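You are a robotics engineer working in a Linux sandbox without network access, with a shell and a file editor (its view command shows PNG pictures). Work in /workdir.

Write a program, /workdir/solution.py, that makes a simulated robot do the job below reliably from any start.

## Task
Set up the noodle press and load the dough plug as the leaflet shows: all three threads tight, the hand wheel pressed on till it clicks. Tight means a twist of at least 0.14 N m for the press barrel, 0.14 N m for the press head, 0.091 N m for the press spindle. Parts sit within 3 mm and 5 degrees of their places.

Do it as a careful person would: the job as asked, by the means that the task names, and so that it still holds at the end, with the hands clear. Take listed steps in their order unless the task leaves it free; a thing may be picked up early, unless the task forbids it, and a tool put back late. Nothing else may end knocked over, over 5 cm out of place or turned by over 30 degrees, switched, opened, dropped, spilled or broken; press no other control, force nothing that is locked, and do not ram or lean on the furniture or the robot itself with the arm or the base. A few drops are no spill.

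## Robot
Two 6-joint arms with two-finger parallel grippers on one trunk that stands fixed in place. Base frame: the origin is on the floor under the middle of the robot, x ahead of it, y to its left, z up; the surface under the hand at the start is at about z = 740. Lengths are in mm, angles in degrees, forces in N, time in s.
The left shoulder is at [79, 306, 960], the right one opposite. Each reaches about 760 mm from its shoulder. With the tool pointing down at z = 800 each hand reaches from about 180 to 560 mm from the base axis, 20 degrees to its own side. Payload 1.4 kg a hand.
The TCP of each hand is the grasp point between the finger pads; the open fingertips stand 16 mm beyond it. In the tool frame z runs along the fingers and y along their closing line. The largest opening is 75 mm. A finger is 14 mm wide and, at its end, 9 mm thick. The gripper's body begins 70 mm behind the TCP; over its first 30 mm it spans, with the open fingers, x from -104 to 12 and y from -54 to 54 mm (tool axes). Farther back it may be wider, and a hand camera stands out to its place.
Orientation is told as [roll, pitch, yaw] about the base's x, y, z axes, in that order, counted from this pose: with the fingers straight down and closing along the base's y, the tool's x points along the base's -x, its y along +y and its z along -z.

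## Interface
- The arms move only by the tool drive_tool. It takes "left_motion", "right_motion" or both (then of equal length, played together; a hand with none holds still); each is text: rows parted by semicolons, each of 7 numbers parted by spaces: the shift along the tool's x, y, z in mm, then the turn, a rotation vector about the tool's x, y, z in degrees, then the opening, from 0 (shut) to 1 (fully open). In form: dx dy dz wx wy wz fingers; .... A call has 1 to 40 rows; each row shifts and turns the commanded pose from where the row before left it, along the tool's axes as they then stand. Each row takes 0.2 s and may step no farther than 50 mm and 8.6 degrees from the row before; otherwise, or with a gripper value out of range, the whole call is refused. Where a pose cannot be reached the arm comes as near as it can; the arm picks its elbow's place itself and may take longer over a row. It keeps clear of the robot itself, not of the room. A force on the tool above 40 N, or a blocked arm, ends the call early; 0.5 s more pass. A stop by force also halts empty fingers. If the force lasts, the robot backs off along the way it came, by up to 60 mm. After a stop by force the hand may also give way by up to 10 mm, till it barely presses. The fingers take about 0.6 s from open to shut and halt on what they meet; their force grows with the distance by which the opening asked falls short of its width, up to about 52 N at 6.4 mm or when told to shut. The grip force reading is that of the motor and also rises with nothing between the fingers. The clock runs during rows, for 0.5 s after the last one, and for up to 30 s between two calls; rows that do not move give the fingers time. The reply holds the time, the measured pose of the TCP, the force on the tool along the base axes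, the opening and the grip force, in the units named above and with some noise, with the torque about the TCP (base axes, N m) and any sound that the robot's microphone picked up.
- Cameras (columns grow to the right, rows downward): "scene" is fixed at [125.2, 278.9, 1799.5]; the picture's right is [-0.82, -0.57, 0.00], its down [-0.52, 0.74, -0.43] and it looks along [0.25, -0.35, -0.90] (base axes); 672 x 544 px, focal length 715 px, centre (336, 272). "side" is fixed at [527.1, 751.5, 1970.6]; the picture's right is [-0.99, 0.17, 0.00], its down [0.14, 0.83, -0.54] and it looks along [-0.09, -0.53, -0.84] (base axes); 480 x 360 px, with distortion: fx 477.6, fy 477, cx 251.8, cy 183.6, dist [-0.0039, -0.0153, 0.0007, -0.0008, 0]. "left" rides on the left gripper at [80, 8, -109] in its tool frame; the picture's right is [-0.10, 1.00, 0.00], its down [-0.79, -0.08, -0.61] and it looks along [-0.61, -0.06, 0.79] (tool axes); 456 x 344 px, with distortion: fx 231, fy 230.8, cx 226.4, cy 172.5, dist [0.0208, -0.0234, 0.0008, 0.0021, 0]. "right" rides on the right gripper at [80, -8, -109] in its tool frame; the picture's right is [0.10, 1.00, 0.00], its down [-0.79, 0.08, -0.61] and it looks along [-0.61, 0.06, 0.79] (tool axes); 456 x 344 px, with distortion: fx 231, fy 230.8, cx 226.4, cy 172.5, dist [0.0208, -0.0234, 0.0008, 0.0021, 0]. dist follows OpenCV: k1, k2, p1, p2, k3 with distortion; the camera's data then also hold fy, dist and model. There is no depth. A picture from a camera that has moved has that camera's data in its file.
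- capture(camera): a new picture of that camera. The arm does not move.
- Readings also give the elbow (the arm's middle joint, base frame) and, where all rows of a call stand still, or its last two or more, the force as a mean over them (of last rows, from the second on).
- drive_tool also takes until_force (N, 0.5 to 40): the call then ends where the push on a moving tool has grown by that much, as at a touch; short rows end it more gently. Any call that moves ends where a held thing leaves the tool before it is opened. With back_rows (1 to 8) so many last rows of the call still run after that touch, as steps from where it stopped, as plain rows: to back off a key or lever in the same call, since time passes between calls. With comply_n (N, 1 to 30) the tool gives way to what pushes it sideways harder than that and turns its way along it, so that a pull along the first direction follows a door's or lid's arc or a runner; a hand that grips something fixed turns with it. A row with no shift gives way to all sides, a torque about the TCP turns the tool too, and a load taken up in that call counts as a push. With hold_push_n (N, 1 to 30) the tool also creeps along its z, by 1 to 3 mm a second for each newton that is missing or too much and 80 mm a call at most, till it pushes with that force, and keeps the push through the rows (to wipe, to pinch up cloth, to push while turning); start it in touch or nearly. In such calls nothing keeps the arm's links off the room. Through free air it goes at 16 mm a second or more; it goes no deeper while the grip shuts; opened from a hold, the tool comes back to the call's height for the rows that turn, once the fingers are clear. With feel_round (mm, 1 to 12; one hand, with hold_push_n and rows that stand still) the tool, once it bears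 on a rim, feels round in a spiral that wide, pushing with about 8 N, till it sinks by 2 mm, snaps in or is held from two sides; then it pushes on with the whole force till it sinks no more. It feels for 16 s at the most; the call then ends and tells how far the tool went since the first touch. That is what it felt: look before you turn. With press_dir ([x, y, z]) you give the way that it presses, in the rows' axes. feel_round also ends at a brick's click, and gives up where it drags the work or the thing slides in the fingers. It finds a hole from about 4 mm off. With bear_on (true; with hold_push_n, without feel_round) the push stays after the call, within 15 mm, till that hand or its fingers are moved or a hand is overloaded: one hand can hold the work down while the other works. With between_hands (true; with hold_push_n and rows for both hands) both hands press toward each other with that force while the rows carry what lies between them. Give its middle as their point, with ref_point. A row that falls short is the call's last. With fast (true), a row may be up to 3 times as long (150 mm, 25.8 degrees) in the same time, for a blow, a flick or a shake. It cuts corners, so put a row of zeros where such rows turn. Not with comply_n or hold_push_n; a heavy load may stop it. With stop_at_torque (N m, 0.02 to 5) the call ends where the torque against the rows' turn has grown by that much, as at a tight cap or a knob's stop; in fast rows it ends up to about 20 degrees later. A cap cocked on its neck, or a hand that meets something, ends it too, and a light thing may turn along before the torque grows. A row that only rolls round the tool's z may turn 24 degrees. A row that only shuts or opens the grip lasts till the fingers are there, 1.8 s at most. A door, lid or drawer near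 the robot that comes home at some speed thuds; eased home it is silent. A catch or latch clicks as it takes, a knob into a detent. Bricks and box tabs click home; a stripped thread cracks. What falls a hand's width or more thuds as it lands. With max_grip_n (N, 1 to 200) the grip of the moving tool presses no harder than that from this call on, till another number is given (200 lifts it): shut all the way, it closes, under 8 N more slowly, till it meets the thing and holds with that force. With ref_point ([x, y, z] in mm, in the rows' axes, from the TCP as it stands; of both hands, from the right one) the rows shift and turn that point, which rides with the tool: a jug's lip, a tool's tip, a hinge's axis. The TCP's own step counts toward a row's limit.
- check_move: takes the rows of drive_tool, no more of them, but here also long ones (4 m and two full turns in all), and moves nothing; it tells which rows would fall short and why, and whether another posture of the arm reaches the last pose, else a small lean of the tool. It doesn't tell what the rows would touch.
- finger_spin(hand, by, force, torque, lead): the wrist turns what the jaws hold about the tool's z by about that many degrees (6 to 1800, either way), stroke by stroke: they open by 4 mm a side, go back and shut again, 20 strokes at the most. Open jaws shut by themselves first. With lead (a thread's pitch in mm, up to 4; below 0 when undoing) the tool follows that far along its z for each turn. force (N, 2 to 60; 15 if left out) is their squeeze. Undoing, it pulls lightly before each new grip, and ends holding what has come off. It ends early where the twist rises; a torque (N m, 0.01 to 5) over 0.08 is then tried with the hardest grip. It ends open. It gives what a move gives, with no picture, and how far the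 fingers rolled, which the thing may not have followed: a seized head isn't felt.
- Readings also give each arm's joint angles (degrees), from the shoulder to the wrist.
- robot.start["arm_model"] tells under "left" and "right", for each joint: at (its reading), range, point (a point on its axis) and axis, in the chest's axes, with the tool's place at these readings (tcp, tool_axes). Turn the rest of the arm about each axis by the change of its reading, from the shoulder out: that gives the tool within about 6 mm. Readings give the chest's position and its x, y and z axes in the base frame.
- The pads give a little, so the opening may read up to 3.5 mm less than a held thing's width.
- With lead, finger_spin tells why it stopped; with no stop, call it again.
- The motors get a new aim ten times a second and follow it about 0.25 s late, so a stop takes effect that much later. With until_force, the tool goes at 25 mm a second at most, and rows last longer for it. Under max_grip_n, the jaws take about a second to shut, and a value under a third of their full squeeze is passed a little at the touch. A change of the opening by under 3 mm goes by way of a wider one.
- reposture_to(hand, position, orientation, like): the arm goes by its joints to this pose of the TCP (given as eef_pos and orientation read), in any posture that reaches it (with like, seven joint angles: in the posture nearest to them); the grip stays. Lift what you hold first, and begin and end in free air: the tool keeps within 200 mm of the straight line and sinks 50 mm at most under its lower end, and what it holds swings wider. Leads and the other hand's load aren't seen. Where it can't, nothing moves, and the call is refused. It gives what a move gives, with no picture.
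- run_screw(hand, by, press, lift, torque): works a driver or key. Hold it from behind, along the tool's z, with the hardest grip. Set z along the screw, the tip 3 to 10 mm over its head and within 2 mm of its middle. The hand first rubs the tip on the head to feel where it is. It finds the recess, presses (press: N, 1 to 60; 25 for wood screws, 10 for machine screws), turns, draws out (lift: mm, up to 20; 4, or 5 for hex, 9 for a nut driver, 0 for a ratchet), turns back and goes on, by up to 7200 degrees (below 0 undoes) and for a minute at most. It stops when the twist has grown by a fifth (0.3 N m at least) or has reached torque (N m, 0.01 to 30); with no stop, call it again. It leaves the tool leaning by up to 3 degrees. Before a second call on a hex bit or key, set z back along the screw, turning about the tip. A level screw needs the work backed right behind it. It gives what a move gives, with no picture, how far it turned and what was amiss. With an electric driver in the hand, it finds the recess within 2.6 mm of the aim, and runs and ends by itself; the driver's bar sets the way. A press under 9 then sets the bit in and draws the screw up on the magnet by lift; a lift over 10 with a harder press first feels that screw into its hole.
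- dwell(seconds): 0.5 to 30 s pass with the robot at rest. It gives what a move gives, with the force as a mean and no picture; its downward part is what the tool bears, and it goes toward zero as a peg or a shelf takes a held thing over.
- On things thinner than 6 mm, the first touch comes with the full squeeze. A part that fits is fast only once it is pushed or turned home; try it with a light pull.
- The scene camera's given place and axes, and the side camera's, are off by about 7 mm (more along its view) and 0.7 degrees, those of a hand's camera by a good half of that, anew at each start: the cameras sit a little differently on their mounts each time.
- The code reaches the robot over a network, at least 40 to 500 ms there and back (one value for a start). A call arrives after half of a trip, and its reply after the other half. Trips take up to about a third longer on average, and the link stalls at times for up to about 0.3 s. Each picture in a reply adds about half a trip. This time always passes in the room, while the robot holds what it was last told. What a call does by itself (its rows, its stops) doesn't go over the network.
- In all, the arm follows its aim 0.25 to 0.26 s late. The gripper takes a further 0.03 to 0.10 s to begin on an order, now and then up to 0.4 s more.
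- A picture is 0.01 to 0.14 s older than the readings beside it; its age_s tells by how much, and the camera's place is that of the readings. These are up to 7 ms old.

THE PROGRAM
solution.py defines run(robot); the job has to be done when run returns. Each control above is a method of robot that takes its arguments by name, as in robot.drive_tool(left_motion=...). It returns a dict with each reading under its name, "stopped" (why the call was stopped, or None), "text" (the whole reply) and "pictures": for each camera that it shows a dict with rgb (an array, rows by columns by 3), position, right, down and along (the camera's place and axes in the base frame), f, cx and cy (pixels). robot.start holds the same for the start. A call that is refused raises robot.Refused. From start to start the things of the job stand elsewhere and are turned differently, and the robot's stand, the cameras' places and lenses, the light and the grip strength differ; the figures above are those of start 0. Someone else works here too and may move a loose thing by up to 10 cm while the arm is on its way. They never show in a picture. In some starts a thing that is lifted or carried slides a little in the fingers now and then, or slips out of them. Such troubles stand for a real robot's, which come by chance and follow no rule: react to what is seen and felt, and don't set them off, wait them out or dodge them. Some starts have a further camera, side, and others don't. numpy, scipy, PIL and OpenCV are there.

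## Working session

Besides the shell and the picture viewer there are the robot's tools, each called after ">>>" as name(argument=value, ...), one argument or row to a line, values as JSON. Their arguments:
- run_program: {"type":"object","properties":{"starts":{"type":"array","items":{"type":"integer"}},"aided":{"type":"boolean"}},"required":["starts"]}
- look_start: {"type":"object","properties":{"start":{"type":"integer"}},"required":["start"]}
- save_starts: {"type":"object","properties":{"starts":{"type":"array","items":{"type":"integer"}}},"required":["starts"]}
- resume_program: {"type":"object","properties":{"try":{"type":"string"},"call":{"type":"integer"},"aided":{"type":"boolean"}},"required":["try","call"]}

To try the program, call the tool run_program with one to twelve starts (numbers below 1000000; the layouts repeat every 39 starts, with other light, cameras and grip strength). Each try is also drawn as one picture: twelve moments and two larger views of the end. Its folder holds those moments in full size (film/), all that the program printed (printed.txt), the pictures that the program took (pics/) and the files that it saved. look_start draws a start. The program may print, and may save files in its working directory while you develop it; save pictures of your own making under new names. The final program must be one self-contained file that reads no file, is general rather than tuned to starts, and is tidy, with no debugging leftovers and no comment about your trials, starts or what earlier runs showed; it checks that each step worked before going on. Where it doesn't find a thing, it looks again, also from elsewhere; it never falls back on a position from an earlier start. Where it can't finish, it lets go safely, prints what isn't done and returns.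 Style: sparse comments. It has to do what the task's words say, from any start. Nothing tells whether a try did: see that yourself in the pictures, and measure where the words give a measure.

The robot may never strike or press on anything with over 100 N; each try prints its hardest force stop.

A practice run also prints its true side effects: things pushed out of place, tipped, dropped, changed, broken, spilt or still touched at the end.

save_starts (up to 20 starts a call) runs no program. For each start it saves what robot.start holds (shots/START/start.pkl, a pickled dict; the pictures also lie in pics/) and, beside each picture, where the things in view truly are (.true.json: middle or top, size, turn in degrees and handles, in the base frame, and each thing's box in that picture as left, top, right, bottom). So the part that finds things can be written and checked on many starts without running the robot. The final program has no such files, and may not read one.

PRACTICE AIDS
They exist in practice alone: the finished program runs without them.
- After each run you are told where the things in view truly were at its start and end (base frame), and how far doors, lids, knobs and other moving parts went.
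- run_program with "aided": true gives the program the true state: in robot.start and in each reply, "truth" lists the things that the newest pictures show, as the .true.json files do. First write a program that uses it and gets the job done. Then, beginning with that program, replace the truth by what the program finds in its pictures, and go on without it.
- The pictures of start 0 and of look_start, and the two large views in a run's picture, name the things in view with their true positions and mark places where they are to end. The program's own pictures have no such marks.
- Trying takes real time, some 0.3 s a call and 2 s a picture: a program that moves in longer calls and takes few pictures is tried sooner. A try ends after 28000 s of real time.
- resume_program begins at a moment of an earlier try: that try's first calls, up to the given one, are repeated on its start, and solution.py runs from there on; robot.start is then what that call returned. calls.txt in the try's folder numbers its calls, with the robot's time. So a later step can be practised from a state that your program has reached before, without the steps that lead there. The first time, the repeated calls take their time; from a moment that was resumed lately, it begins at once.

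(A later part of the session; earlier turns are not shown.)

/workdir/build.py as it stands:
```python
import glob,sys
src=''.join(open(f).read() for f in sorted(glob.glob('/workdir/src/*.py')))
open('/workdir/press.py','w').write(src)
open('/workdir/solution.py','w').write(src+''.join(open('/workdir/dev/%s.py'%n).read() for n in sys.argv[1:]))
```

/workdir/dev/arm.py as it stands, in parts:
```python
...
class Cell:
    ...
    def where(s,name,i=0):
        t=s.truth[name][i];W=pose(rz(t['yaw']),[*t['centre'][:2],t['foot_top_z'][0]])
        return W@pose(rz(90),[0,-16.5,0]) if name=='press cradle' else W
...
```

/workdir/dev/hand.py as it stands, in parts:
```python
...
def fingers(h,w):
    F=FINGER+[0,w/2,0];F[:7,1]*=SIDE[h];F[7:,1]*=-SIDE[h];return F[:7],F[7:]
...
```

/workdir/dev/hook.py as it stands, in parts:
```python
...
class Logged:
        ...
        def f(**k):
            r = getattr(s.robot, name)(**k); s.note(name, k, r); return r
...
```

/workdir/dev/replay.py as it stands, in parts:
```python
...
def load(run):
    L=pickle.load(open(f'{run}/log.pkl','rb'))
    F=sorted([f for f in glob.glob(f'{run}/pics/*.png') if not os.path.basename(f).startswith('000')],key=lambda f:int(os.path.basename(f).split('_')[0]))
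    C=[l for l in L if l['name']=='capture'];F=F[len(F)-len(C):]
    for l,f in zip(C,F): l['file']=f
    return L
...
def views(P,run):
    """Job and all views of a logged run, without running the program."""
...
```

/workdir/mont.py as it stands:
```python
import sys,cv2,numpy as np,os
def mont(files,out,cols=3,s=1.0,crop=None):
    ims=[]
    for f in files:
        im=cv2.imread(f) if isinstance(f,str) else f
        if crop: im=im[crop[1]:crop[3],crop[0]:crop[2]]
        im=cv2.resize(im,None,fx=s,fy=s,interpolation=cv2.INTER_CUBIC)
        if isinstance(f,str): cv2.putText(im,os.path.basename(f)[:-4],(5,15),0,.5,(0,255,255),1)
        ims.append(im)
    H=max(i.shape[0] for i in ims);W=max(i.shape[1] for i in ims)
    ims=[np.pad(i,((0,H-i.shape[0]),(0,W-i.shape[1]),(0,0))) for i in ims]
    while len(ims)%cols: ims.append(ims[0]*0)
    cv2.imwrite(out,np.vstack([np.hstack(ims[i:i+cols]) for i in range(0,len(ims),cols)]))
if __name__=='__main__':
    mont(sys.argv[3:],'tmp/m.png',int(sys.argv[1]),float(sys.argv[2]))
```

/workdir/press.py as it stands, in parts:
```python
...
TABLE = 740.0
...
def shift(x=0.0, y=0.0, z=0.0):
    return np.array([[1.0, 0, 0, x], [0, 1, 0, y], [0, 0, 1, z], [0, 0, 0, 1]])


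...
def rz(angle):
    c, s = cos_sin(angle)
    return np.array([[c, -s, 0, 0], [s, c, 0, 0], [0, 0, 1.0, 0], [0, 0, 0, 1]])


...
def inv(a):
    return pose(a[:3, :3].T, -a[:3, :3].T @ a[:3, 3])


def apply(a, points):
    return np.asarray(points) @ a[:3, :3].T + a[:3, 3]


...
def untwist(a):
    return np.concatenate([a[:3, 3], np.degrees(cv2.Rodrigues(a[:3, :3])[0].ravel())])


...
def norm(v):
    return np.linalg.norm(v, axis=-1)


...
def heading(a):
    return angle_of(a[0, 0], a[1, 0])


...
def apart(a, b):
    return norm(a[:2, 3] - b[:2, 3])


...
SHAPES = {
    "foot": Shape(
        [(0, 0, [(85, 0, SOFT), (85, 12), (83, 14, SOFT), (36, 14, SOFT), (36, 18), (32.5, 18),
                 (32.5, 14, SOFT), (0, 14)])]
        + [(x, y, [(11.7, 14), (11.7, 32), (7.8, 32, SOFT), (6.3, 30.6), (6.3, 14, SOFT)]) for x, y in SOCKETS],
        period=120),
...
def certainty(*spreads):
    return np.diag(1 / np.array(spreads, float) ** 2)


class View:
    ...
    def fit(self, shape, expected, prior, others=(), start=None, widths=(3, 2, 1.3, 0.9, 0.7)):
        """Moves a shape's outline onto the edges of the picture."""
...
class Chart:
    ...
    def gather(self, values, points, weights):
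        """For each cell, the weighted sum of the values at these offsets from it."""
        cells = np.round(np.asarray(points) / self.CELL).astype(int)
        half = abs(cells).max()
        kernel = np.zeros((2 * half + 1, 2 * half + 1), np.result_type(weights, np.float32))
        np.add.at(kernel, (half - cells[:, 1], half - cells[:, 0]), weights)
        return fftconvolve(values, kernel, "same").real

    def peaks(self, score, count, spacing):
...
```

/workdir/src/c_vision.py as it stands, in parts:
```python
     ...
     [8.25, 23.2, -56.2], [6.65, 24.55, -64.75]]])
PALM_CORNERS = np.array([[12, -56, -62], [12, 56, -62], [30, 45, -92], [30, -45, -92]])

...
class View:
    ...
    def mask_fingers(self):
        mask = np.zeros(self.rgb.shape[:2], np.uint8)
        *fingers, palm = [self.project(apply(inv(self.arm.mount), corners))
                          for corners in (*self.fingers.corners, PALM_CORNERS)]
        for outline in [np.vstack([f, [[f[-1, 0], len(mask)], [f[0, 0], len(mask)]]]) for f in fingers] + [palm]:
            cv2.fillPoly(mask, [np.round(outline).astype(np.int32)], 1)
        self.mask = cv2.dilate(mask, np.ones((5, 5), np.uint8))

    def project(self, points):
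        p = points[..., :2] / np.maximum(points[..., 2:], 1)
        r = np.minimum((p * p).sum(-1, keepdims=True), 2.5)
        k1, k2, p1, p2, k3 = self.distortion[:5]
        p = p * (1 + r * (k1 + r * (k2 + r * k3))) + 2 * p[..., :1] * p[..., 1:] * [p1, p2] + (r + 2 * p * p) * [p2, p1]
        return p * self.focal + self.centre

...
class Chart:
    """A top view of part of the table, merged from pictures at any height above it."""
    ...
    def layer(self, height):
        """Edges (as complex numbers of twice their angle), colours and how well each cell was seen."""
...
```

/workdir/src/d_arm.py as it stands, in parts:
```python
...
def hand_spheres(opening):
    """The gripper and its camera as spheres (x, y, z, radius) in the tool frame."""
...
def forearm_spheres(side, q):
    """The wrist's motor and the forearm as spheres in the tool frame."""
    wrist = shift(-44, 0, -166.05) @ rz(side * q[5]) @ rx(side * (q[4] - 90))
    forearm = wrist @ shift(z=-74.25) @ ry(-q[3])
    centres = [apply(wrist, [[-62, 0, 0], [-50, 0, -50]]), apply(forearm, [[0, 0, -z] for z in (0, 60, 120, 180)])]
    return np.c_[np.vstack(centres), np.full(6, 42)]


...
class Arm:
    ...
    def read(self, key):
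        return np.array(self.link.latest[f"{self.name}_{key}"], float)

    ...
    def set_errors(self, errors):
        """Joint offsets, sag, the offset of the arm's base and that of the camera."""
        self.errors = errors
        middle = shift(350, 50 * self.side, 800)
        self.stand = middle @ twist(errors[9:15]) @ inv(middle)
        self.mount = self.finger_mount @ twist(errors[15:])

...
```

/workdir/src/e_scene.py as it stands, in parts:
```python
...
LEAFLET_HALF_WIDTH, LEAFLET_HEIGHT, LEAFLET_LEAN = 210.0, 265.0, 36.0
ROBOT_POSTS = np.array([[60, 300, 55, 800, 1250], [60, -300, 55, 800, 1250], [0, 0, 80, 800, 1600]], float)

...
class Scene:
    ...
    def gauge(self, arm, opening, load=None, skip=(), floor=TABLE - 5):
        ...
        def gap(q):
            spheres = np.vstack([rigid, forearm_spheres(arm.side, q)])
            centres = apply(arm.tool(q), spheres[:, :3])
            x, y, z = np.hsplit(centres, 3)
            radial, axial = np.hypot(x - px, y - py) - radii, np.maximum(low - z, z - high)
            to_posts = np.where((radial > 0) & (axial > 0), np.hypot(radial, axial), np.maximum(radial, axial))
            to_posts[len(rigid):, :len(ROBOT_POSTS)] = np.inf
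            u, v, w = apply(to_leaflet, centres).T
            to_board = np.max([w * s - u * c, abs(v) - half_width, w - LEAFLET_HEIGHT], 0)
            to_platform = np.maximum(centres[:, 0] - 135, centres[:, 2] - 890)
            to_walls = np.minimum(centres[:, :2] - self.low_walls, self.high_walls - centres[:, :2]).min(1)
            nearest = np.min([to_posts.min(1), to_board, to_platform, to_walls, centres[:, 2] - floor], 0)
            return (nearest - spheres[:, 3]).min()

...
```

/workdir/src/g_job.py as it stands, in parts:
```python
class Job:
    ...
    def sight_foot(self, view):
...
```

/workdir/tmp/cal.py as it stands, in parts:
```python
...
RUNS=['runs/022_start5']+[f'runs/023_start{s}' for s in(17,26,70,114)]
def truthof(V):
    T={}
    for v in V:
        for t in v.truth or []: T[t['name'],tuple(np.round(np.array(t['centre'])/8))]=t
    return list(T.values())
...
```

View /workdir/tmp/m.png

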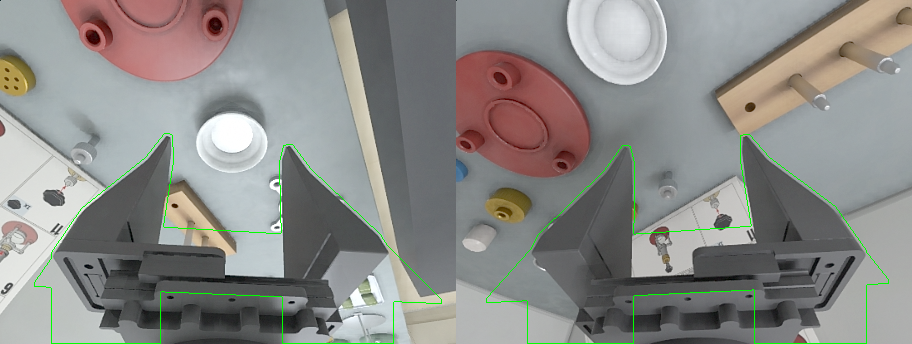

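```bash
cd /workdir; cat > tmp/t.py <<'E'
from cal import *
pr=[p for r in RUNS for p in pickle.load(open(r+'/keep.pkl','rb'))['probes']]
H=P.hand_spheres(75);Y=np.array(['body' in t for _,_,t in pr]);ok=[i for i,p in enumerate(pr) if 'at its end' not in p[2]]
print([np.round(q) for _,q,t in pr if 'at its end' in t])
res=[]
for X in range(95,160,5):
  for Z in range(850,930,5):
   for W in(350,400,450,500,600):
    g=np.array([(np.max([c[:,0]-X,c[:,2]-Z,abs(c[:,1])-W],0)-H[:,3]).min() for i in ok for c in[P.apply(pr[i][0],H[:,:3])]]) if X%10==5 and Z%10==0 else None
    if g is not None: res.append((((g<0)!=Y[ok]).sum(),((g>0)&Y[ok]).sum(),X,Z,W))
print(sorted(res)[:8])
for i in ok:
    c=P.apply(pr[i][0],H[:,:3]);g=(np.max([c[:,0]-135,c[:,2]-890],0)-H[:,3]).min()
    if Y[i] and g>0: print(round(g),pr[i][0][:3,3].round(),pr[i][1].round(),c[-2].round(),pr[i][2][70:110])
E
python tmp/t.py
```

```text
[array([  55.,   56.,   53.,   77.,   65., -104.]), array([ 76.,  41.,  70.,  70.,  82., -96.]), array([  51.,   65.,   54.,   74.,   49., -111.]), array([  43.,  -13.,  129.,   75.,   62., -113.]), array([ 70.,  20., 136.,  23.,  77., -84.]), array([ 74.,  47.,  52.,  83.,  78., -99.])]
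[(np.int64(17), np.int64(13), 155, 860, 450), (np.int64(18), np.int64(13), 155, 870, 450), (np.int64(18), np.int64(18), 105, 920, 450), (np.int64(19), np.int64(16), 125, 920, 400), (np.int64(19), np.int64(16), 155, 860, 400), (np.int64(19), np.int64(17), 125, 910, 400), (np.int64(19), np.int64(18), 115, 920, 400), (np.int64(19), np.int64(19), 105, 910, 450)]
17 [171.  89. 803.] [64. 50. 77. 61. 78. 55.] [120.  82. 929.] t's body; short by 44.0 mm and 3.0 degre
46 [ 274. -338.  769.] [ 10.   6. 164.  -9. 128.  60.] [ 203. -226.  796.] t's body; short by 46.0 mm and 10.0 degr
33 [ 202. -251.  901.] [ 18. -44. 150.  49.  89.  -3.] [  92. -295.  967.] t's body; short by 70.0 mm and 21.0 degr
13 [ 164. -114.  842.] [ 56.  -3. 140.  39.  97.  55.] [  69. -115.  938.] t's body; short by 37.0 mm and 3.0 degre
20 [ 267. -317.  812.] [-25.  -9. 159.  15.  52. -66.] [ 177. -413.  842.] t's body; short by 19.0 mm and 8.0 degre
0 [196.   8. 860.] [ 66.   9. 124.  24.  88.  -4.] [ 157. -102.  929.] t's body; short by 47.0 mm and 10.0 degr
20 [ 186. -209.  852.] [ 14.   4. 138.  53.  79.  37.] [ 148. -191.  981.] t's body; short by 30.0 mm and 2.0 degre
22 [ 253. -209.  779.] [ 40.  12. 145.  24.  94. -72.] [ 280. -275.  893.] t's body; short by 12.0 mm and 6.0 degre
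23 [ 283. -252.  775.] [ 24.   4. 158.  -1. 119.  55.] [ 180. -179.  821.] t's body; short by 41.0 mm and 5.0 degre
7 [ 220. -175.  861.] [ 41. -27. 154.  26.  98.  15.] [ 108. -225.  919.] t's body; short by 121.0 mm and 26.0 deg
14 [ 208. -359.  844.] [  4. -10. 150.  52. 128. 109.] [ 232. -230.  877.] t's body; short by 16.0 mm and 8.0 degre
2 [ 183. -343.  901.] [-20. -31. 144.  69.  75. -98.] [ 160. -447.  985.] t's body; short by 4.0 mm and 3.0 degree
67 [ 231. -273.  881.] [  8. -15. 140.  48.  91.  11.] [ 139. -267.  979.] t's body; short by 4.0 mm and 1.0 degree
23 [ 305. -126.  762.] [ 42.  18. 146.  -9. 110.  35.] [ 180. -130.  812.] t's body; short by 63.0 mm and 7.0 degre
9 [239. -67. 795.] [ 57.  21. 125.  32.  85. -60.] [ 281. -148.  895.] t's body; short by 39.0 mm and 15.0 degr
14 [ 261. -528.  793.] [-49.   7. 156. -24.  89.  -2.] [ 171. -432.  824.] t's body; short by 37.0 mm and 7.0 degre
```

```bash
cd /workdir; cat > tmp/t.py <<'E'
from cal import *
pr=[p for r in RUNS for p in pickle.load(open(r+'/keep.pkl','rb'))['probes'] if 'at its end' not in p[2]]
H=P.hand_spheres(75);Y=np.array(['body' in t for _,_,t in pr])
S=np.array([np.vstack([H,P.forearm_spheres(-1,q)]) for _,q,_ in pr]);C=np.array([P.apply(p[0],s[:,:3]) for p,s in zip(pr,S)]);r=S[...,3];n=len(H)
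def G(X,Z,B,T,W):
    a=(np.max([C[...,0]-X,C[...,2]-Z,abs(C[...,1])-W],0)-r).min(1);b=(np.hypot(C[:,:n,0]-60,C[:,:n,1]+300)-B-r[:,:n]).min(1);c=(np.hypot(C[...,0],C[...,1])-T-r).min(1)
    return np.min([a,b,c],0)
import itertools
res=sorted((((g<0)!=Y).sum()+2*((g>0)&Y).sum(),((g>0)&Y).sum(),*k) for k in itertools.product(range(115,165,10),range(870,935,10),(50,65,80),(80,120),(450,600)) for g in[G(*k)])
print(np.array(res[:6]))
g=G(*res[0][2:])
for i in range(len(pr)):
    if Y[i]!=(g[i]<0): print(Y[i],round(g[i]),pr[i][0][:3,3].round(),pr[i][1].round(),C[i,n-2].round(),pr[i][2][78:110])
job,V=replay.views(P,RUNS[3]);L=replay.load(RUNS[3])
for v in V[:16]:
    r=L[v.n-1]['r'];q=np.delete(r['right_joint angles'],2);print(v.n,(v.joints-q).round(2),L[v.n]['r']['pictures']['right']['age_s'],job.sight_foot(v) is not None)
E
python tmp/t.py
```

```text
[[ 33   6 155 900  65  80 450]
 [ 35   7 155 890  65  80 450]
 [ 35   7 155 900  50  80 450]
 [ 36   6 155 900  65 120 450]
 [ 36   9 155 870  65  80 450]
 [ 37   8 155 890  50  80 450]]
False -11 [157.  -5. 985.] [ 68.   4.  99.  69.  69. -67.] [ 241.  -86. 1054.] 
True 26 [ 274. -338.  769.] [ 10.   6. 164.  -9. 128.  60.] [ 203. -226.  796.] ; short by 46.0 mm and 10.0 degr
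False -11 [ 228. -481.  767.] [-60.  10. 157.  -9.  59. -52.] [  98. -476.  806.] 
True 0 [ 267. -317.  812.] [-25.  -9. 159.  15.  52. -66.] [ 177. -413.  842.] ; short by 19.0 mm and 8.0 degre
True 0 [ 186. -209.  852.] [ 14.   4. 138.  53.  79.  37.] [ 148. -191.  981.] ; short by 30.0 mm and 2.0 degre
False -7 [ 152. -496.  857.] [-54. -12. 144.  37. 117.  69.] [ 224. -396.  914.] 
True 2 [ 253. -209.  779.] [ 40.  12. 145.  24.  94. -72.] [ 280. -275.  893.] ; short by 12.0 mm and 6.0 degre
False -16 [ 215. -186.  777.] [ 21.  11. 147.  24.  86.  61.] [ 161. -140.  892.] 
False -4 [ 181. -373.  927.] [-67. -32. 143.  74.  47. -97.] [  64. -436.  951.] 
True 3 [ 283. -252.  775.] [ 24.   4. 158.  -1. 119.  55.] [ 180. -179.  821.] ; short by 41.0 mm and 5.0 degre
False -1 [235.  63. 777.] [ 64.  35. 107.  20.  92.   7.] [176. -30. 856.] 
False -32 [ 253. -138.  796.] [ 42.   4. 148.   8.  98.  20.] [ 145. -177.  868.] 
False -2 [ 203. -331.  898.] [ -2. -22. 141.  70. 112. 111.] [ 246. -222.  965.] 
False -29 [253. -37. 800.] [ 55.  20. 125.  20. 101.  35.] [148. -71. 878.] 
False -23 [ 205. -208.  766.] [ 15.  14. 150.  21.  84.  52.] [ 154. -168.  885.] 
False -4 [217. -63. 774.] [ 41.  33. 118.  38.  76.  56.] [173. -50. 901.] 
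False -38 [ 156. -262.  973.] [  4. -51. 135.  78.  68. -49.] [  89. -364. 1031.] 
False -22 [159.  -4. 895.] [ 69.   7. 116.  47.  73. -59.] [230. -91. 971.] 
True 3 [ 305. -126.  762.] [ 42.  18. 146.  -9. 110.  35.] [ 180. -130.  812.] ; short by 63.0 mm and 7.0 degre
False -25 [ 210. -292.  776.] [ 11.  11. 148.  26.  92. -20.] [ 152. -327.  893.] 
False 0 [ 186. -425.  918.] [-35. -20. 135.  66. 115.  91.] [ 256. -329.  982.] 
4 [-0.11  0.07  0.07 -0.05 -0.01  0.02] 0.067 True
6 [ 0.1  -0.08  0.15 -0.15  0.05  0.11] 0.083 True
8 [ 0.09 -0.09  0.17 -0.1   0.03  0.22] 0.082 True
10 [ 0.13 -0.07 -0.   -0.09  0.06  0.16] 0.095 False
12 [ 0.06 -0.09  0.14 -0.13  0.05  0.15] 0.074 True
14 [ 0.1  -0.12  0.15 -0.12  0.01  0.09] 0.094 True
16 [ 0.11  0.04 -0.07 -0.05  0.07  0.04] 0.09 False
18 [ 0.07 -0.3   0.49 -0.2  -0.    0.05] 0.075 True
20 [ 0.01 -0.26  0.33 -0.13  0.01  0.1 ] 0.098 True
22 [ 0.1  -0.19  0.4  -0.19  0.01  0.12] 0.096 True
24 [ 0.15 -0.02  0.1  -0.05  0.12  0.11] 0.07 True
26 [ 0.03  0.1   0.03 -0.12 -0.04  0.06] 0.083 True
28 [ 0.01 -0.11  0.14  0.03 -0.02  0.31] 0.089 True
30 [-0.08  0.11 -0.09 -0.    0.07 -0.05] 0.071 True
32 [-0.06  0.01  0.09 -0.12  0.05 -0.01] 0.099 True
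34 [-0.14 -0.01  0.05 -0.02  0.06 -0.09] 0.098 True
```

```bash
cd /workdir; cat > tmp/t.py <<'E'
from cal import *
pr=[p for r in RUNS for p in pickle.load(open(r+'/keep.pkl','rb'))['probes'] if 'at its end' not in p[2]]
H=P.hand_spheres(75);Y=np.array(['body' in t for _,_,t in pr])
S=np.array([np.vstack([H,P.forearm_spheres(-1,q)]) for _,q,_ in pr]);C=np.array([P.apply(p[0],s[:,:3]) for p,s in zip(pr,S)]);r=S[...,3];n=len(H)
def G(X,Z,Z0,B,W):
    a=(np.linalg.norm(np.maximum([C[...,0]-X,C[...,2]-Z,Z0-C[...,2],abs(C[...,1])-W],0),axis=0)-r-1e-3).min(1);b=(np.hypot(C[:,:n,0]-60,C[:,:n,1]+300)-B-r[:,:n]).min(1)
    return np.min([a,b],0)
import itertools
res=sorted((((g<0)!=Y).sum(),((g>0)&Y).sum(),*k) for k in itertools.product(range(145,205,10),range(820,895,10),(700,780,800,820),(30,50,65),(420,450,600)) for g in[G(*k)])
print(np.array(res[:8]))
g=G(*res[0][2:])
for i in range(len(pr)):
    if Y[i]!=(g[i]<0): print(Y[i],round(g[i]),pr[i][0][:3,3].round(),pr[i][1].round(),C[i,n-2].round(),pr[i][2][78:110])
E
python tmp/t.py
```

```text
[[  9   3 165 860 700  65 450]
 [  9   3 165 860 780  65 450]
 [  9   3 165 860 800  65 450]
 [  9   3 165 860 820  65 450]
 [ 10   3 165 870 700  65 450]
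 [ 10   3 165 870 780  65 450]
 [ 10   3 165 870 800  65 450]
 [ 10   3 165 870 820  65 450]]
True 16 [ 274. -338.  769.] [ 10.   6. 164.  -9. 128.  60.] [ 203. -226.  796.] ; short by 46.0 mm and 10.0 degr
False -4 [ 181. -373.  927.] [-67. -32. 143.  74.  47. -97.] [  64. -436.  951.] 
False -11 [235.  63. 777.] [ 64.  35. 107.  20.  92.   7.] [176. -30. 856.] 
True 3 [ 220. -175.  861.] [ 41. -27. 154.  26.  98.  15.] [ 108. -225.  919.] ; short by 121.0 mm and 26.0 deg
False -14 [ 253. -138.  796.] [ 42.   4. 148.   8.  98.  20.] [ 145. -177.  868.] 
False -9 [279. -11. 780.] [ 53.  29. 116.  21.  99.  31.] [178. -50. 861.] 
False -4 [253. -37. 800.] [ 55.  20. 125.  20. 101.  35.] [148. -71. 878.] 
True 2 [ 183. -343.  901.] [-20. -31. 144.  69.  75. -98.] [ 160. -447.  985.] ; short by 4.0 mm and 3.0 degree
False -38 [ 156. -262.  973.] [  4. -51. 135.  78.  68. -49.] [  89. -364. 1031.] 
```

```bash
cd /workdir; python - <<'E'
def sub(f,a,b):
    s=open(f).read();assert a in s,(f,a);open(f,'w').write(s.replace(a,b))
sub('src/c_vision.py','PALM_CORNERS = np.array([[12, -56, -62], [12, 56, -62], [30, 45, -92], [30, -45, -92]])','PALM_CORNERS = np.array([[9, -57, -67], [9, 57, -67]])')
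sub('src/c_vision.py','''        *fingers, palm = [self.project(apply(inv(self.arm.mount), corners))
                          for corners in (*self.fingers.corners, PALM_CORNERS)]
        for outline in [np.vstack([f, [[f[-1, 0], len(mask)], [f[0, 0], len(mask)]]]) for f in fingers] + [palm]:
''','''        for corners in (*self.fingers.corners, PALM_CORNERS):
            top = self.project(apply(inv(self.arm.mount), corners))
            outline = np.vstack([top, [[top[-1, 0], len(mask)], [top[0, 0], len(mask)]]])
''')
sub('src/e_scene.py','np.maximum(centres[:, 0] - 135, centres[:, 2] - 890)','np.max([centres[:, 0] - 162, centres[:, 2] - 857, abs(centres[:, 1]) - 450], 0)')
sub('src/e_scene.py','[[60, 300, 55, 800, 1250], [60, -300, 55, 800, 1250], [0, 0, 80, 800, 1600]]','[[60, 300, 62, 800, 1000], [60, -300, 62, 800, 1000], [0, 0, 80, 800, 1600]]')
E
python build.py hook; cat >> tmp/cal.py <<'E'
NAMES={'press foot':'foot','noodle dish':'dish','press leg':'leg','press cradle':'cradle','noodle die':'die','dough plug':'plug','piston':'piston','press barrel':'barrel','press head':'head','press spindle':'spindle','hand wheel':'wheel','pin rack':'rack','dough saucer':'saucer','leaflet':'leaflet'}
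def place(t):
    W=P.shift(*t['centre'][:2],t['foot_top_z'][0])@P.rz(t['yaw']);k=NAMES[t['name']]
    return W@P.shift(0,-16.5)@P.rz(90) if k=='cradle' else W@P.rz(90)@P.shift(-96.5) if k=='leaflet' else W@P.rz(90) if k=='foot' else W
def loaded(run):
    job,V=replay.views(P,run);T={}
    for t in truthof(V):
        if t['name'] in NAMES: T.setdefault(NAMES[t['name']],[]).append(place(t))
    C=pickle.load(open(run+'/cal.pkl','rb'))
    for a in job.arms:
        a.finger_mount,e,pl=C[a.name];a.set_errors(e);F=T['foot'][0];k=round(P.heading(P.inv(F)@pl)/120)*120
        a.stand=F@P.rz(k)@P.inv(pl)@a.stand;W=[v for v in V if v.arm is a]
        for v in W: v.mask_fingers()
        c=P.Chart(W,(320,150*a.side-300),(520,150*a.side+300));_,col,w=c.layer(0);a.table_colour=np.exp(np.median(col[w>.01],0)/2)
    return job,V,T
E
cat > tmp/t.py <<'E'
from cal import *
from mont import mont
SP={'dish':(32,42,20),'cradle':(22,29,12),'die':(0,19,18),'plug':(0,14,40),'piston':(0,19,15),'barrel':(0,20,77),'head':(12,27,24),'spindle':(0,11,45),'wheel':(0,22,24),'rack':(10,20,26),'saucer':(0,45,8),'foot':(40,52,14),'leg':(0,4,76)}
R={}
for run in RUNS:
    job,V,T=loaded(run)
    for k,(r0,r1,z) in SP.items():
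        if k not in T: continue
        p=T[k][0][:2,3];c=P.Chart(V,p-60,p+60);col=c.layer(z+T[k][0][2,3]-740)[1];d=P.norm(c.grid-p);m=col[(d>=r0)&(d<=r1)].mean(0);R.setdefault(k,[]).append([m.mean(),m[0]-m[1],m[1]-m[2]])
for k in R: print(k,np.array(R[k]).T.round(2).tolist())
t=time.time();c=P.Chart(V,(130,-720),(860,560));ims=[]
for z in(0,24):
    e,col,w=c.layer(z);ims+=[np.uint8(np.clip(np.exp(col*.6)*120,0,255))[:,:,::-1].copy(),cv2.cvtColor(np.uint8(abs(e)*255),8)]
print(time.time()-t);mont(ims[:2]+ims[3:],'tmp/m.png',3,1)
E
python tmp/t.py
```

```text
dish [[0.43, 0.39, 0.36, 0.35, 0.39], [-0.04, 0.01, 0.03, -0.01, 0.0], [-0.01, 0.01, 0.0, 0.0, -0.0]]
cradle [[0.35, 0.34, 0.38, 0.17, 0.32], [-0.05, 0.02, 0.04, 0.01, 0.01], [-0.03, -0.02, -0.0, -0.01, -0.02]]
die [[-0.21, -0.26, -0.52, -0.52, -0.24], [0.23, 0.26, 0.29, 0.23, 0.26], [0.93, 0.92, 0.96, 0.87, 0.89]]
plug [[0.56, 0.42, 0.34, 0.06, 0.43], [0.02, 0.04, 0.09, 0.0, 0.05], [0.03, 0.05, 0.05, 0.02, 0.03]]
piston [[-0.36, -0.41, -0.56, -0.52, -0.56], [-0.49, -0.46, -0.44, -0.55, -0.5], [-0.35, -0.33, -0.35, -0.36, -0.36]]
barrel [[-0.5, -0.28, -0.85, -0.47, -0.51], [-0.01, 0.01, 0.02, -0.01, -0.01], [-0.01, 0.0, -0.01, -0.01, -0.02]]
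head [[-0.33, -0.35, -0.57, -0.5, -0.41], [0.24, 0.29, 0.3, 0.23, 0.25], [0.96, 0.96, 1.0, 0.97, 0.95]]
spindle [[0.16, 0.03, 0.11, -0.19, 0.0], [-0.04, 0.03, 0.04, -0.0, 0.02], [-0.0, 0.02, 0.0, 0.01, -0.0]]
wheel [[-0.38, -0.59, -0.66, -0.9, -0.77], [-0.02, 0.02, 0.04, -0.01, 0.01], [-0.04, 0.0, -0.02, -0.02, -0.02]]
rack [[-0.06, -0.1, -0.18, -0.16, -0.19], [0.21, 0.28, 0.26, 0.24, 0.26], [0.3, 0.33, 0.29, 0.32, 0.31]]
saucer [[0.3, 0.26, 0.19, 0.19, 0.23], [-0.13, -0.11, -0.08, -0.15, -0.12], [-0.09, -0.07, -0.07, -0.08, -0.08]]
foot [[-0.29, -0.39, -0.39, -0.39, -0.37], [0.63, 0.67, 0.69, 0.65, 0.67], [0.02, 0.02, 0.02, 0.03, 0.02]]
leg [[-0.05, 0.07, -0.08, -0.18, -0.19], [-0.03, 0.03, 0.04, 0.01, 0.02], [0.01, 0.02, 0.02, 0.01, 0.02]]
4.220184803009033
```

View /workdir/tmp/m.png

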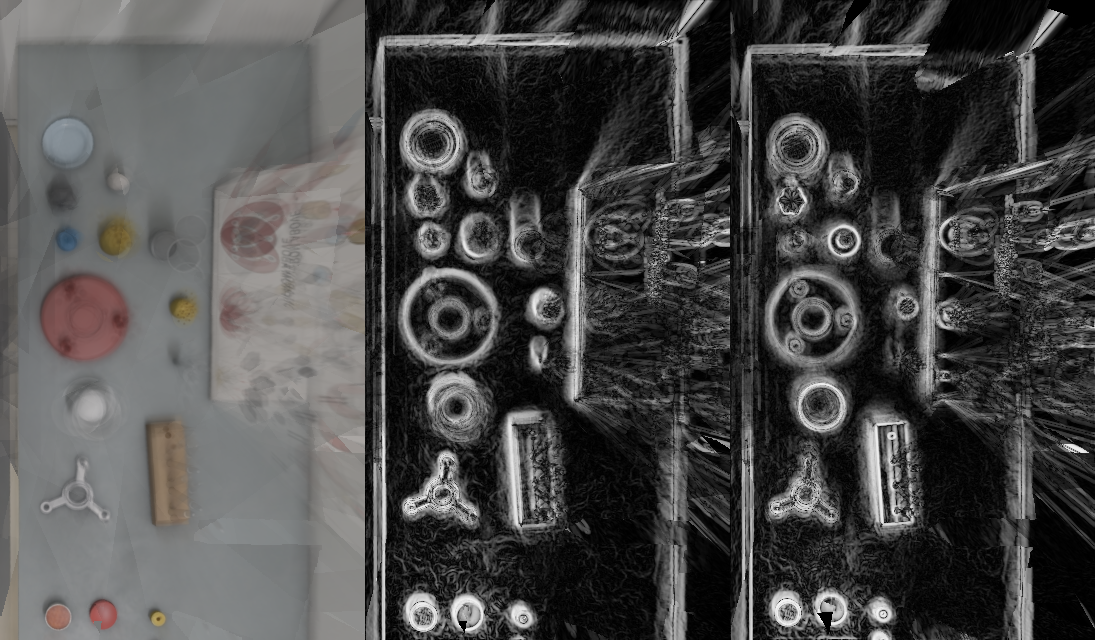

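```bash
cd /workdir; cat > src/f_finding.py <<'E'
# Finding things

# The height of each thing's clearest outline, and its colour inside that: brightness, red and yellow
# as log ratios to the table's.
LOOKS = {
    "foot": (13, (-0.35, 0.62, 0.02)), "dish": (27, (0.38, 0, 0)), "cradle": (8, (0.25, 0, 0)),
    "rack": (26, (-0.13, 0.25, 0.3)), "head": (24, (-0.4, 0.26, 0.95)), "piston": (11, (-0.45, -0.47, -0.35)),
    "die": (17, (-0.35, 0.25, 0.9)), "barrel": (77, (-0.15, 0, 0)), "saucer": (13, (0.23, -0.12, -0.08)),
    "wheel": (23, (-0.65, 0, 0)), "plug": (38, (0.35, 0.04, 0.04)), "spindle": (43, (0.1, 0, 0)),
    "leg": (76, (0.1, 0, 0)),
}


def propose(chart, kind, count, floor=TABLE):
    """The likeliest upright places of a thing in the chart, with their scores."""
    (height, colour), shape = LOOKS[kind], SHAPES[kind]
    edges, colours, weight = chart.layer(height + floor - TABLE)
    tones = [colours.mean(2), colours[..., 0] - colours[..., 1], colours[..., 1] - colours[..., 2]]
    strange = np.minimum(sum(((tone - usual) / spread) ** 2
                             for tone, usual, spread in zip(tones, colour, (0.45, 0.14, 0.22))), 4)
    level = abs(shape.points[:, 2] - height) <= 2
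    yaws, scores = np.arange(0, shape.period or 1, 180 / shape.radius), []
    for yaw in yaws:
        points, tangents = apply(rz(yaw), shape.points[level])[:, :2], apply(rz(yaw), shape.tangents[level])
        scores.append(chart.gather(edges, points, -(tangents[:, 0] - 1j * tangents[:, 1]) ** 2 / len(points))
                      - 0.2 * chart.gather(strange, points * (1 - 4 / (norm(points)[:, None] + 2)), 1 / len(points)))
    scores = np.where(weight > 0.01, scores, -1)
    return [(shift(*chart.grid[cell], floor) @ rz(yaws[scores[:, cell[0], cell[1]].argmax()]), scores.max(0)[cell])
            for cell in chart.peaks(scores.max(0), count, 12)]


def find_leaflet(chart):
    """The middle of the leaflet's lower edge: a bright line of the board's length."""
    bright = np.clip(chart.layer(0)[1].mean(2), 0.05, 0.25)
    along, beyond = np.arange(-208, 209, 2), np.r_[-250:-214:2, 216:252:2]
    points = np.vstack([np.c_[np.full(len(ys), x), ys, 0 * ys] for x, ys in ((6, along), (-6, along), (6, beyond))])
    weights = np.repeat([1, -1, -2], [len(along), len(along), len(beyond)])
    scores = {yaw: chart.gather(bright, apply(rz(yaw), points)[:, :2], weights) for yaw in range(-12, 13)}
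    yaw = max(scores, key=lambda yaw: scores[yaw].max())
    return shift(*chart.grid[chart.peaks(scores[yaw], 1, 0)[0]], TABLE) @ rz(yaw)


E
python build.py hook; cat > tmp/t.py <<'E'
from cal import *
pr=P.certainty(3,3,1.5,.7,.7,4)
for run in RUNS:
    job,V,T=loaded(run);t=time.time();c=P.Chart(V,(130,-720),(860,560));L=P.find_leaflet(c);print(run,'leaflet',P.untwist(P.inv(T['leaflet'][0])@L).round(0) if 'leaflet' in T else L[:2,3])
    for k in P.LOOKS:
        if k not in T: continue
        o='%8s'%k
        for W,sc in P.propose(c,k,4,T[k][0][2,3]):
            sh=P.SHAPES[k];vs=sorted(V,key=lambda v:-len(v.outline(sh,P.inv(v.pose)@W)[0])/P.norm((v.pose-W)[:3,3])**2)[:3]
            q=[v.fit(sh,P.inv(v.pose)@W,pr).quality for v in vs];d=min(P.apart(W,U) for U in T[k])
            o+=' | %s %5.2f q%2d %2d %2d'%('%4.1f'%d if d<10 else '  - ',sc,*np.array(q)*100)
        if run in RUNS[1:4]: print(o)
    print(time.time()-t)
E
python tmp/t.py
```

```text
runs/022_start5 leaflet [-460.  304.    0.    0.    0.    2.]
158.3324580192566
runs/023_start17 leaflet [-464. -499.    0.    0.    0.   -3.]
    foot |  0.0  0.46 q53 55 57 |   -   0.05 q50 51 51 |   -   0.02 q50 50 56 |   -   0.02 q48 51 53
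    dish |  2.8  0.85 q89 84 85 |   -   0.42 q70 70 60 |   -   0.33 q57 56 85 |   -   0.28 q62 84 74
  cradle |  3.2  0.52 q84 84 87 |   -   0.15 q31 30 40 |   -   0.14 q25 35 32 |   -   0.12 q62 62 77
    rack |  2.2  0.54 q77 76 79 |   -   0.25 q72 66 76 |   -   0.25 q38 42 37 |   -   0.18 q57 61 65
    head |  1.0  0.46 q88 86 87 |   -  -0.09 q57 86 86 |   -  -0.13 q36 33 61 |   -  -0.14 q59 41 87
  piston |  1.4  0.48 q84 81 87 |   -  -0.00 q51 54 55 |   -  -0.06 q48 81 44 |   -  -0.08 q84 48 88
     die |  1.0  0.80 q85 88 87 |   -   0.25 q62 57 61 |   -   0.11 q56 57 62 |   -   0.07 q59 65 64
  barrel |  1.0  0.63 q84 86 85 |   -   0.38 q33 40 29 |   -   0.24 q32 35 29 |   -   0.21 q66 52 66
  saucer |  2.0  0.85 q90 90 90 |   -   0.40 q90 90 62 |   -   0.38 q90 54 90 |   -   0.35 q90 85 90
   wheel |  3.2  0.39 q90 85 82 |   -   0.20 q60 61 68 |   -   0.17 q62 66 65 |  9.1  0.12 q90 85 83
    plug |  1.4  0.68 q83 87 84 |   -   0.38 q59 87 85 |   -   0.28 q58 52 50 |   -   0.23 q85 77 84
 spindle |  2.0  0.42 q87 84 88 |   -   0.22 q65 59 43 |   -   0.19 q36 47 47 |   -   0.18 q72 49 45
     leg |   -   0.45 q69 27 56 |   -   0.36 q55 49 51 |   -   0.35 q56 71 26 |   -   0.35 q68 22 57
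91.09383249282837
runs/023_start26 leaflet [11.  2.  0.  0.  0.  1.]
    foot |  1.0  0.41 q56 56 57 |   -  -0.01 q41 51 50 |   -  -0.02 q46 55 57 |   -  -0.04 q52 46 50
    dish |  2.2  0.87 q85 85 87 |   -   0.47 q73 57 40 |   -   0.29 q84 87 56 |   -   0.28 q61 86 85
  cradle |  1.2  0.54 q84 78 87 |   -   0.15 q36 41 14 |   -   0.15 q62 56 83 |   -   0.14 q61 56 81
    rack |  2.2  0.56 q80 73 78 |   -   0.31 q67 71 62 |   -   0.21 q57 65 60 |   -   0.17 q58 59 62
    head |  3.2  0.55 q86 85 87 |  9.5  0.04 q53 63 86 |   -  -0.08 q61 50 56 |   -  -0.08 q51 60 87
  piston |  2.2  0.49 q83 83 84 |   -  -0.01 q70 82 41 |   -  -0.05 q70 84 84 |   -  -0.13 q57 59 47
     die |  1.4  0.85 q88 85 89 |   -   0.32 q67 61 65 |   -   0.24 q70 72 53 |   -   0.18 q60 61 51
  barrel |   -   0.45 q49 35 41 |  1.4  0.45 q89 88 86 |   -   0.29 q50 58 36 |   -   0.24 q45 36 53
  saucer |  2.0  0.82 q90 90 90 |   -   0.30 q90 58 90 |   -   0.29 q89 83 53 |   -   0.28 q90 62 90
   wheel |  2.2  0.59 q84 84 88 |   -   0.30 q63 71 67 |   -   0.22 q55 59 72 |   -   0.21 q48 59 61
    plug |  2.2  0.64 q84 80 91 |   -   0.35 q82 81 64 |   -   0.35 q85 81 69 |   -   0.21 q50 52 47
 spindle |  3.2  0.43 q77 88 89 |   -   0.28 q72 34 57 |   -   0.26 q58 57 39 |   -   0.21 q32  0  0
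     leg |   -   0.70 q75 59 24 |   -   0.59 q60  2 38 |   -   0.39 q73 25 61 |   -   0.38 q67 20 41
97.22887802124023
runs/023_start70 leaflet [-504.  539.    0.    0.    0.    3.]
    foot |  1.0  0.47 q58 56 57 |   -   0.08 q55 49 55 |   -   0.05 q55 54 56 |   -   0.04 q49 55 47
    dish |  1.0  0.88 q83 82 83 |   -   0.33 q68 62 74 |   -   0.33 q56 70 63 |   -   0.28 q72 80 85
  cradle |  3.0  0.53 q83 82 86 |   -   0.12 q30 34 36 |   -   0.12 q33 33 40 |   -   0.10 q62 57 86
    rack |  0.0  0.52 q83 82 78 |   -   0.24 q74 75 34 |   -   0.17 q69 67 72 |   -   0.16 q83 80 82
    head |  2.2  0.58 q86 84 89 |   -  -0.06 q39 56 55 |   -  -0.06 q63 50 88 |   -  -0.09 q50 46 51
  piston |  1.4  0.36 q86 85 84 |   -  -0.09 q58 85 83 |   -  -0.15 q51 85 54 |   -  -0.21 q86 85 84
     die |  1.0  0.67 q84 89 87 |   -   0.32 q48 66 70 |   -   0.24 q58 64 61 |   -   0.14 q61 52 61
  barrel |  4.1  0.39 q86 81 84 |   -   0.20 q42 26 26 |   -   0.18 q30 30 32 |   -   0.18 q29 43 63
  saucer |  0.0  0.82 q90 90 91 |   -   0.39 q76 91 72 |   -   0.37 q60 90 90 |   -   0.31 q60 90 90
   wheel |  4.5  0.52 q88 88 86 |   -   0.18 q70 78 61 |   -   0.18 q59 65 81 |   -   0.18 q62 75 64
    plug |   -   0.20 q56 49 80 |   -   0.20 q54 53 52 |   -   0.20 q53 57 57 |   -   0.16 q36 51 54
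 spindle |   -   0.17 q61 55 61 |   -   0.16 q49 41 46 |   -   0.15 q27 26 35 |   -   0.15 q25 33 36
     leg |   -   0.55 q37 15 22 |   -   0.40 q55 45 60 |   -   0.37 q63 24 53 |   -   0.33 q56 57 79
85.53085231781006
runs/023_start114 leaflet [13. 12.  0.  0.  0.  0.]
81.11607480049133
```

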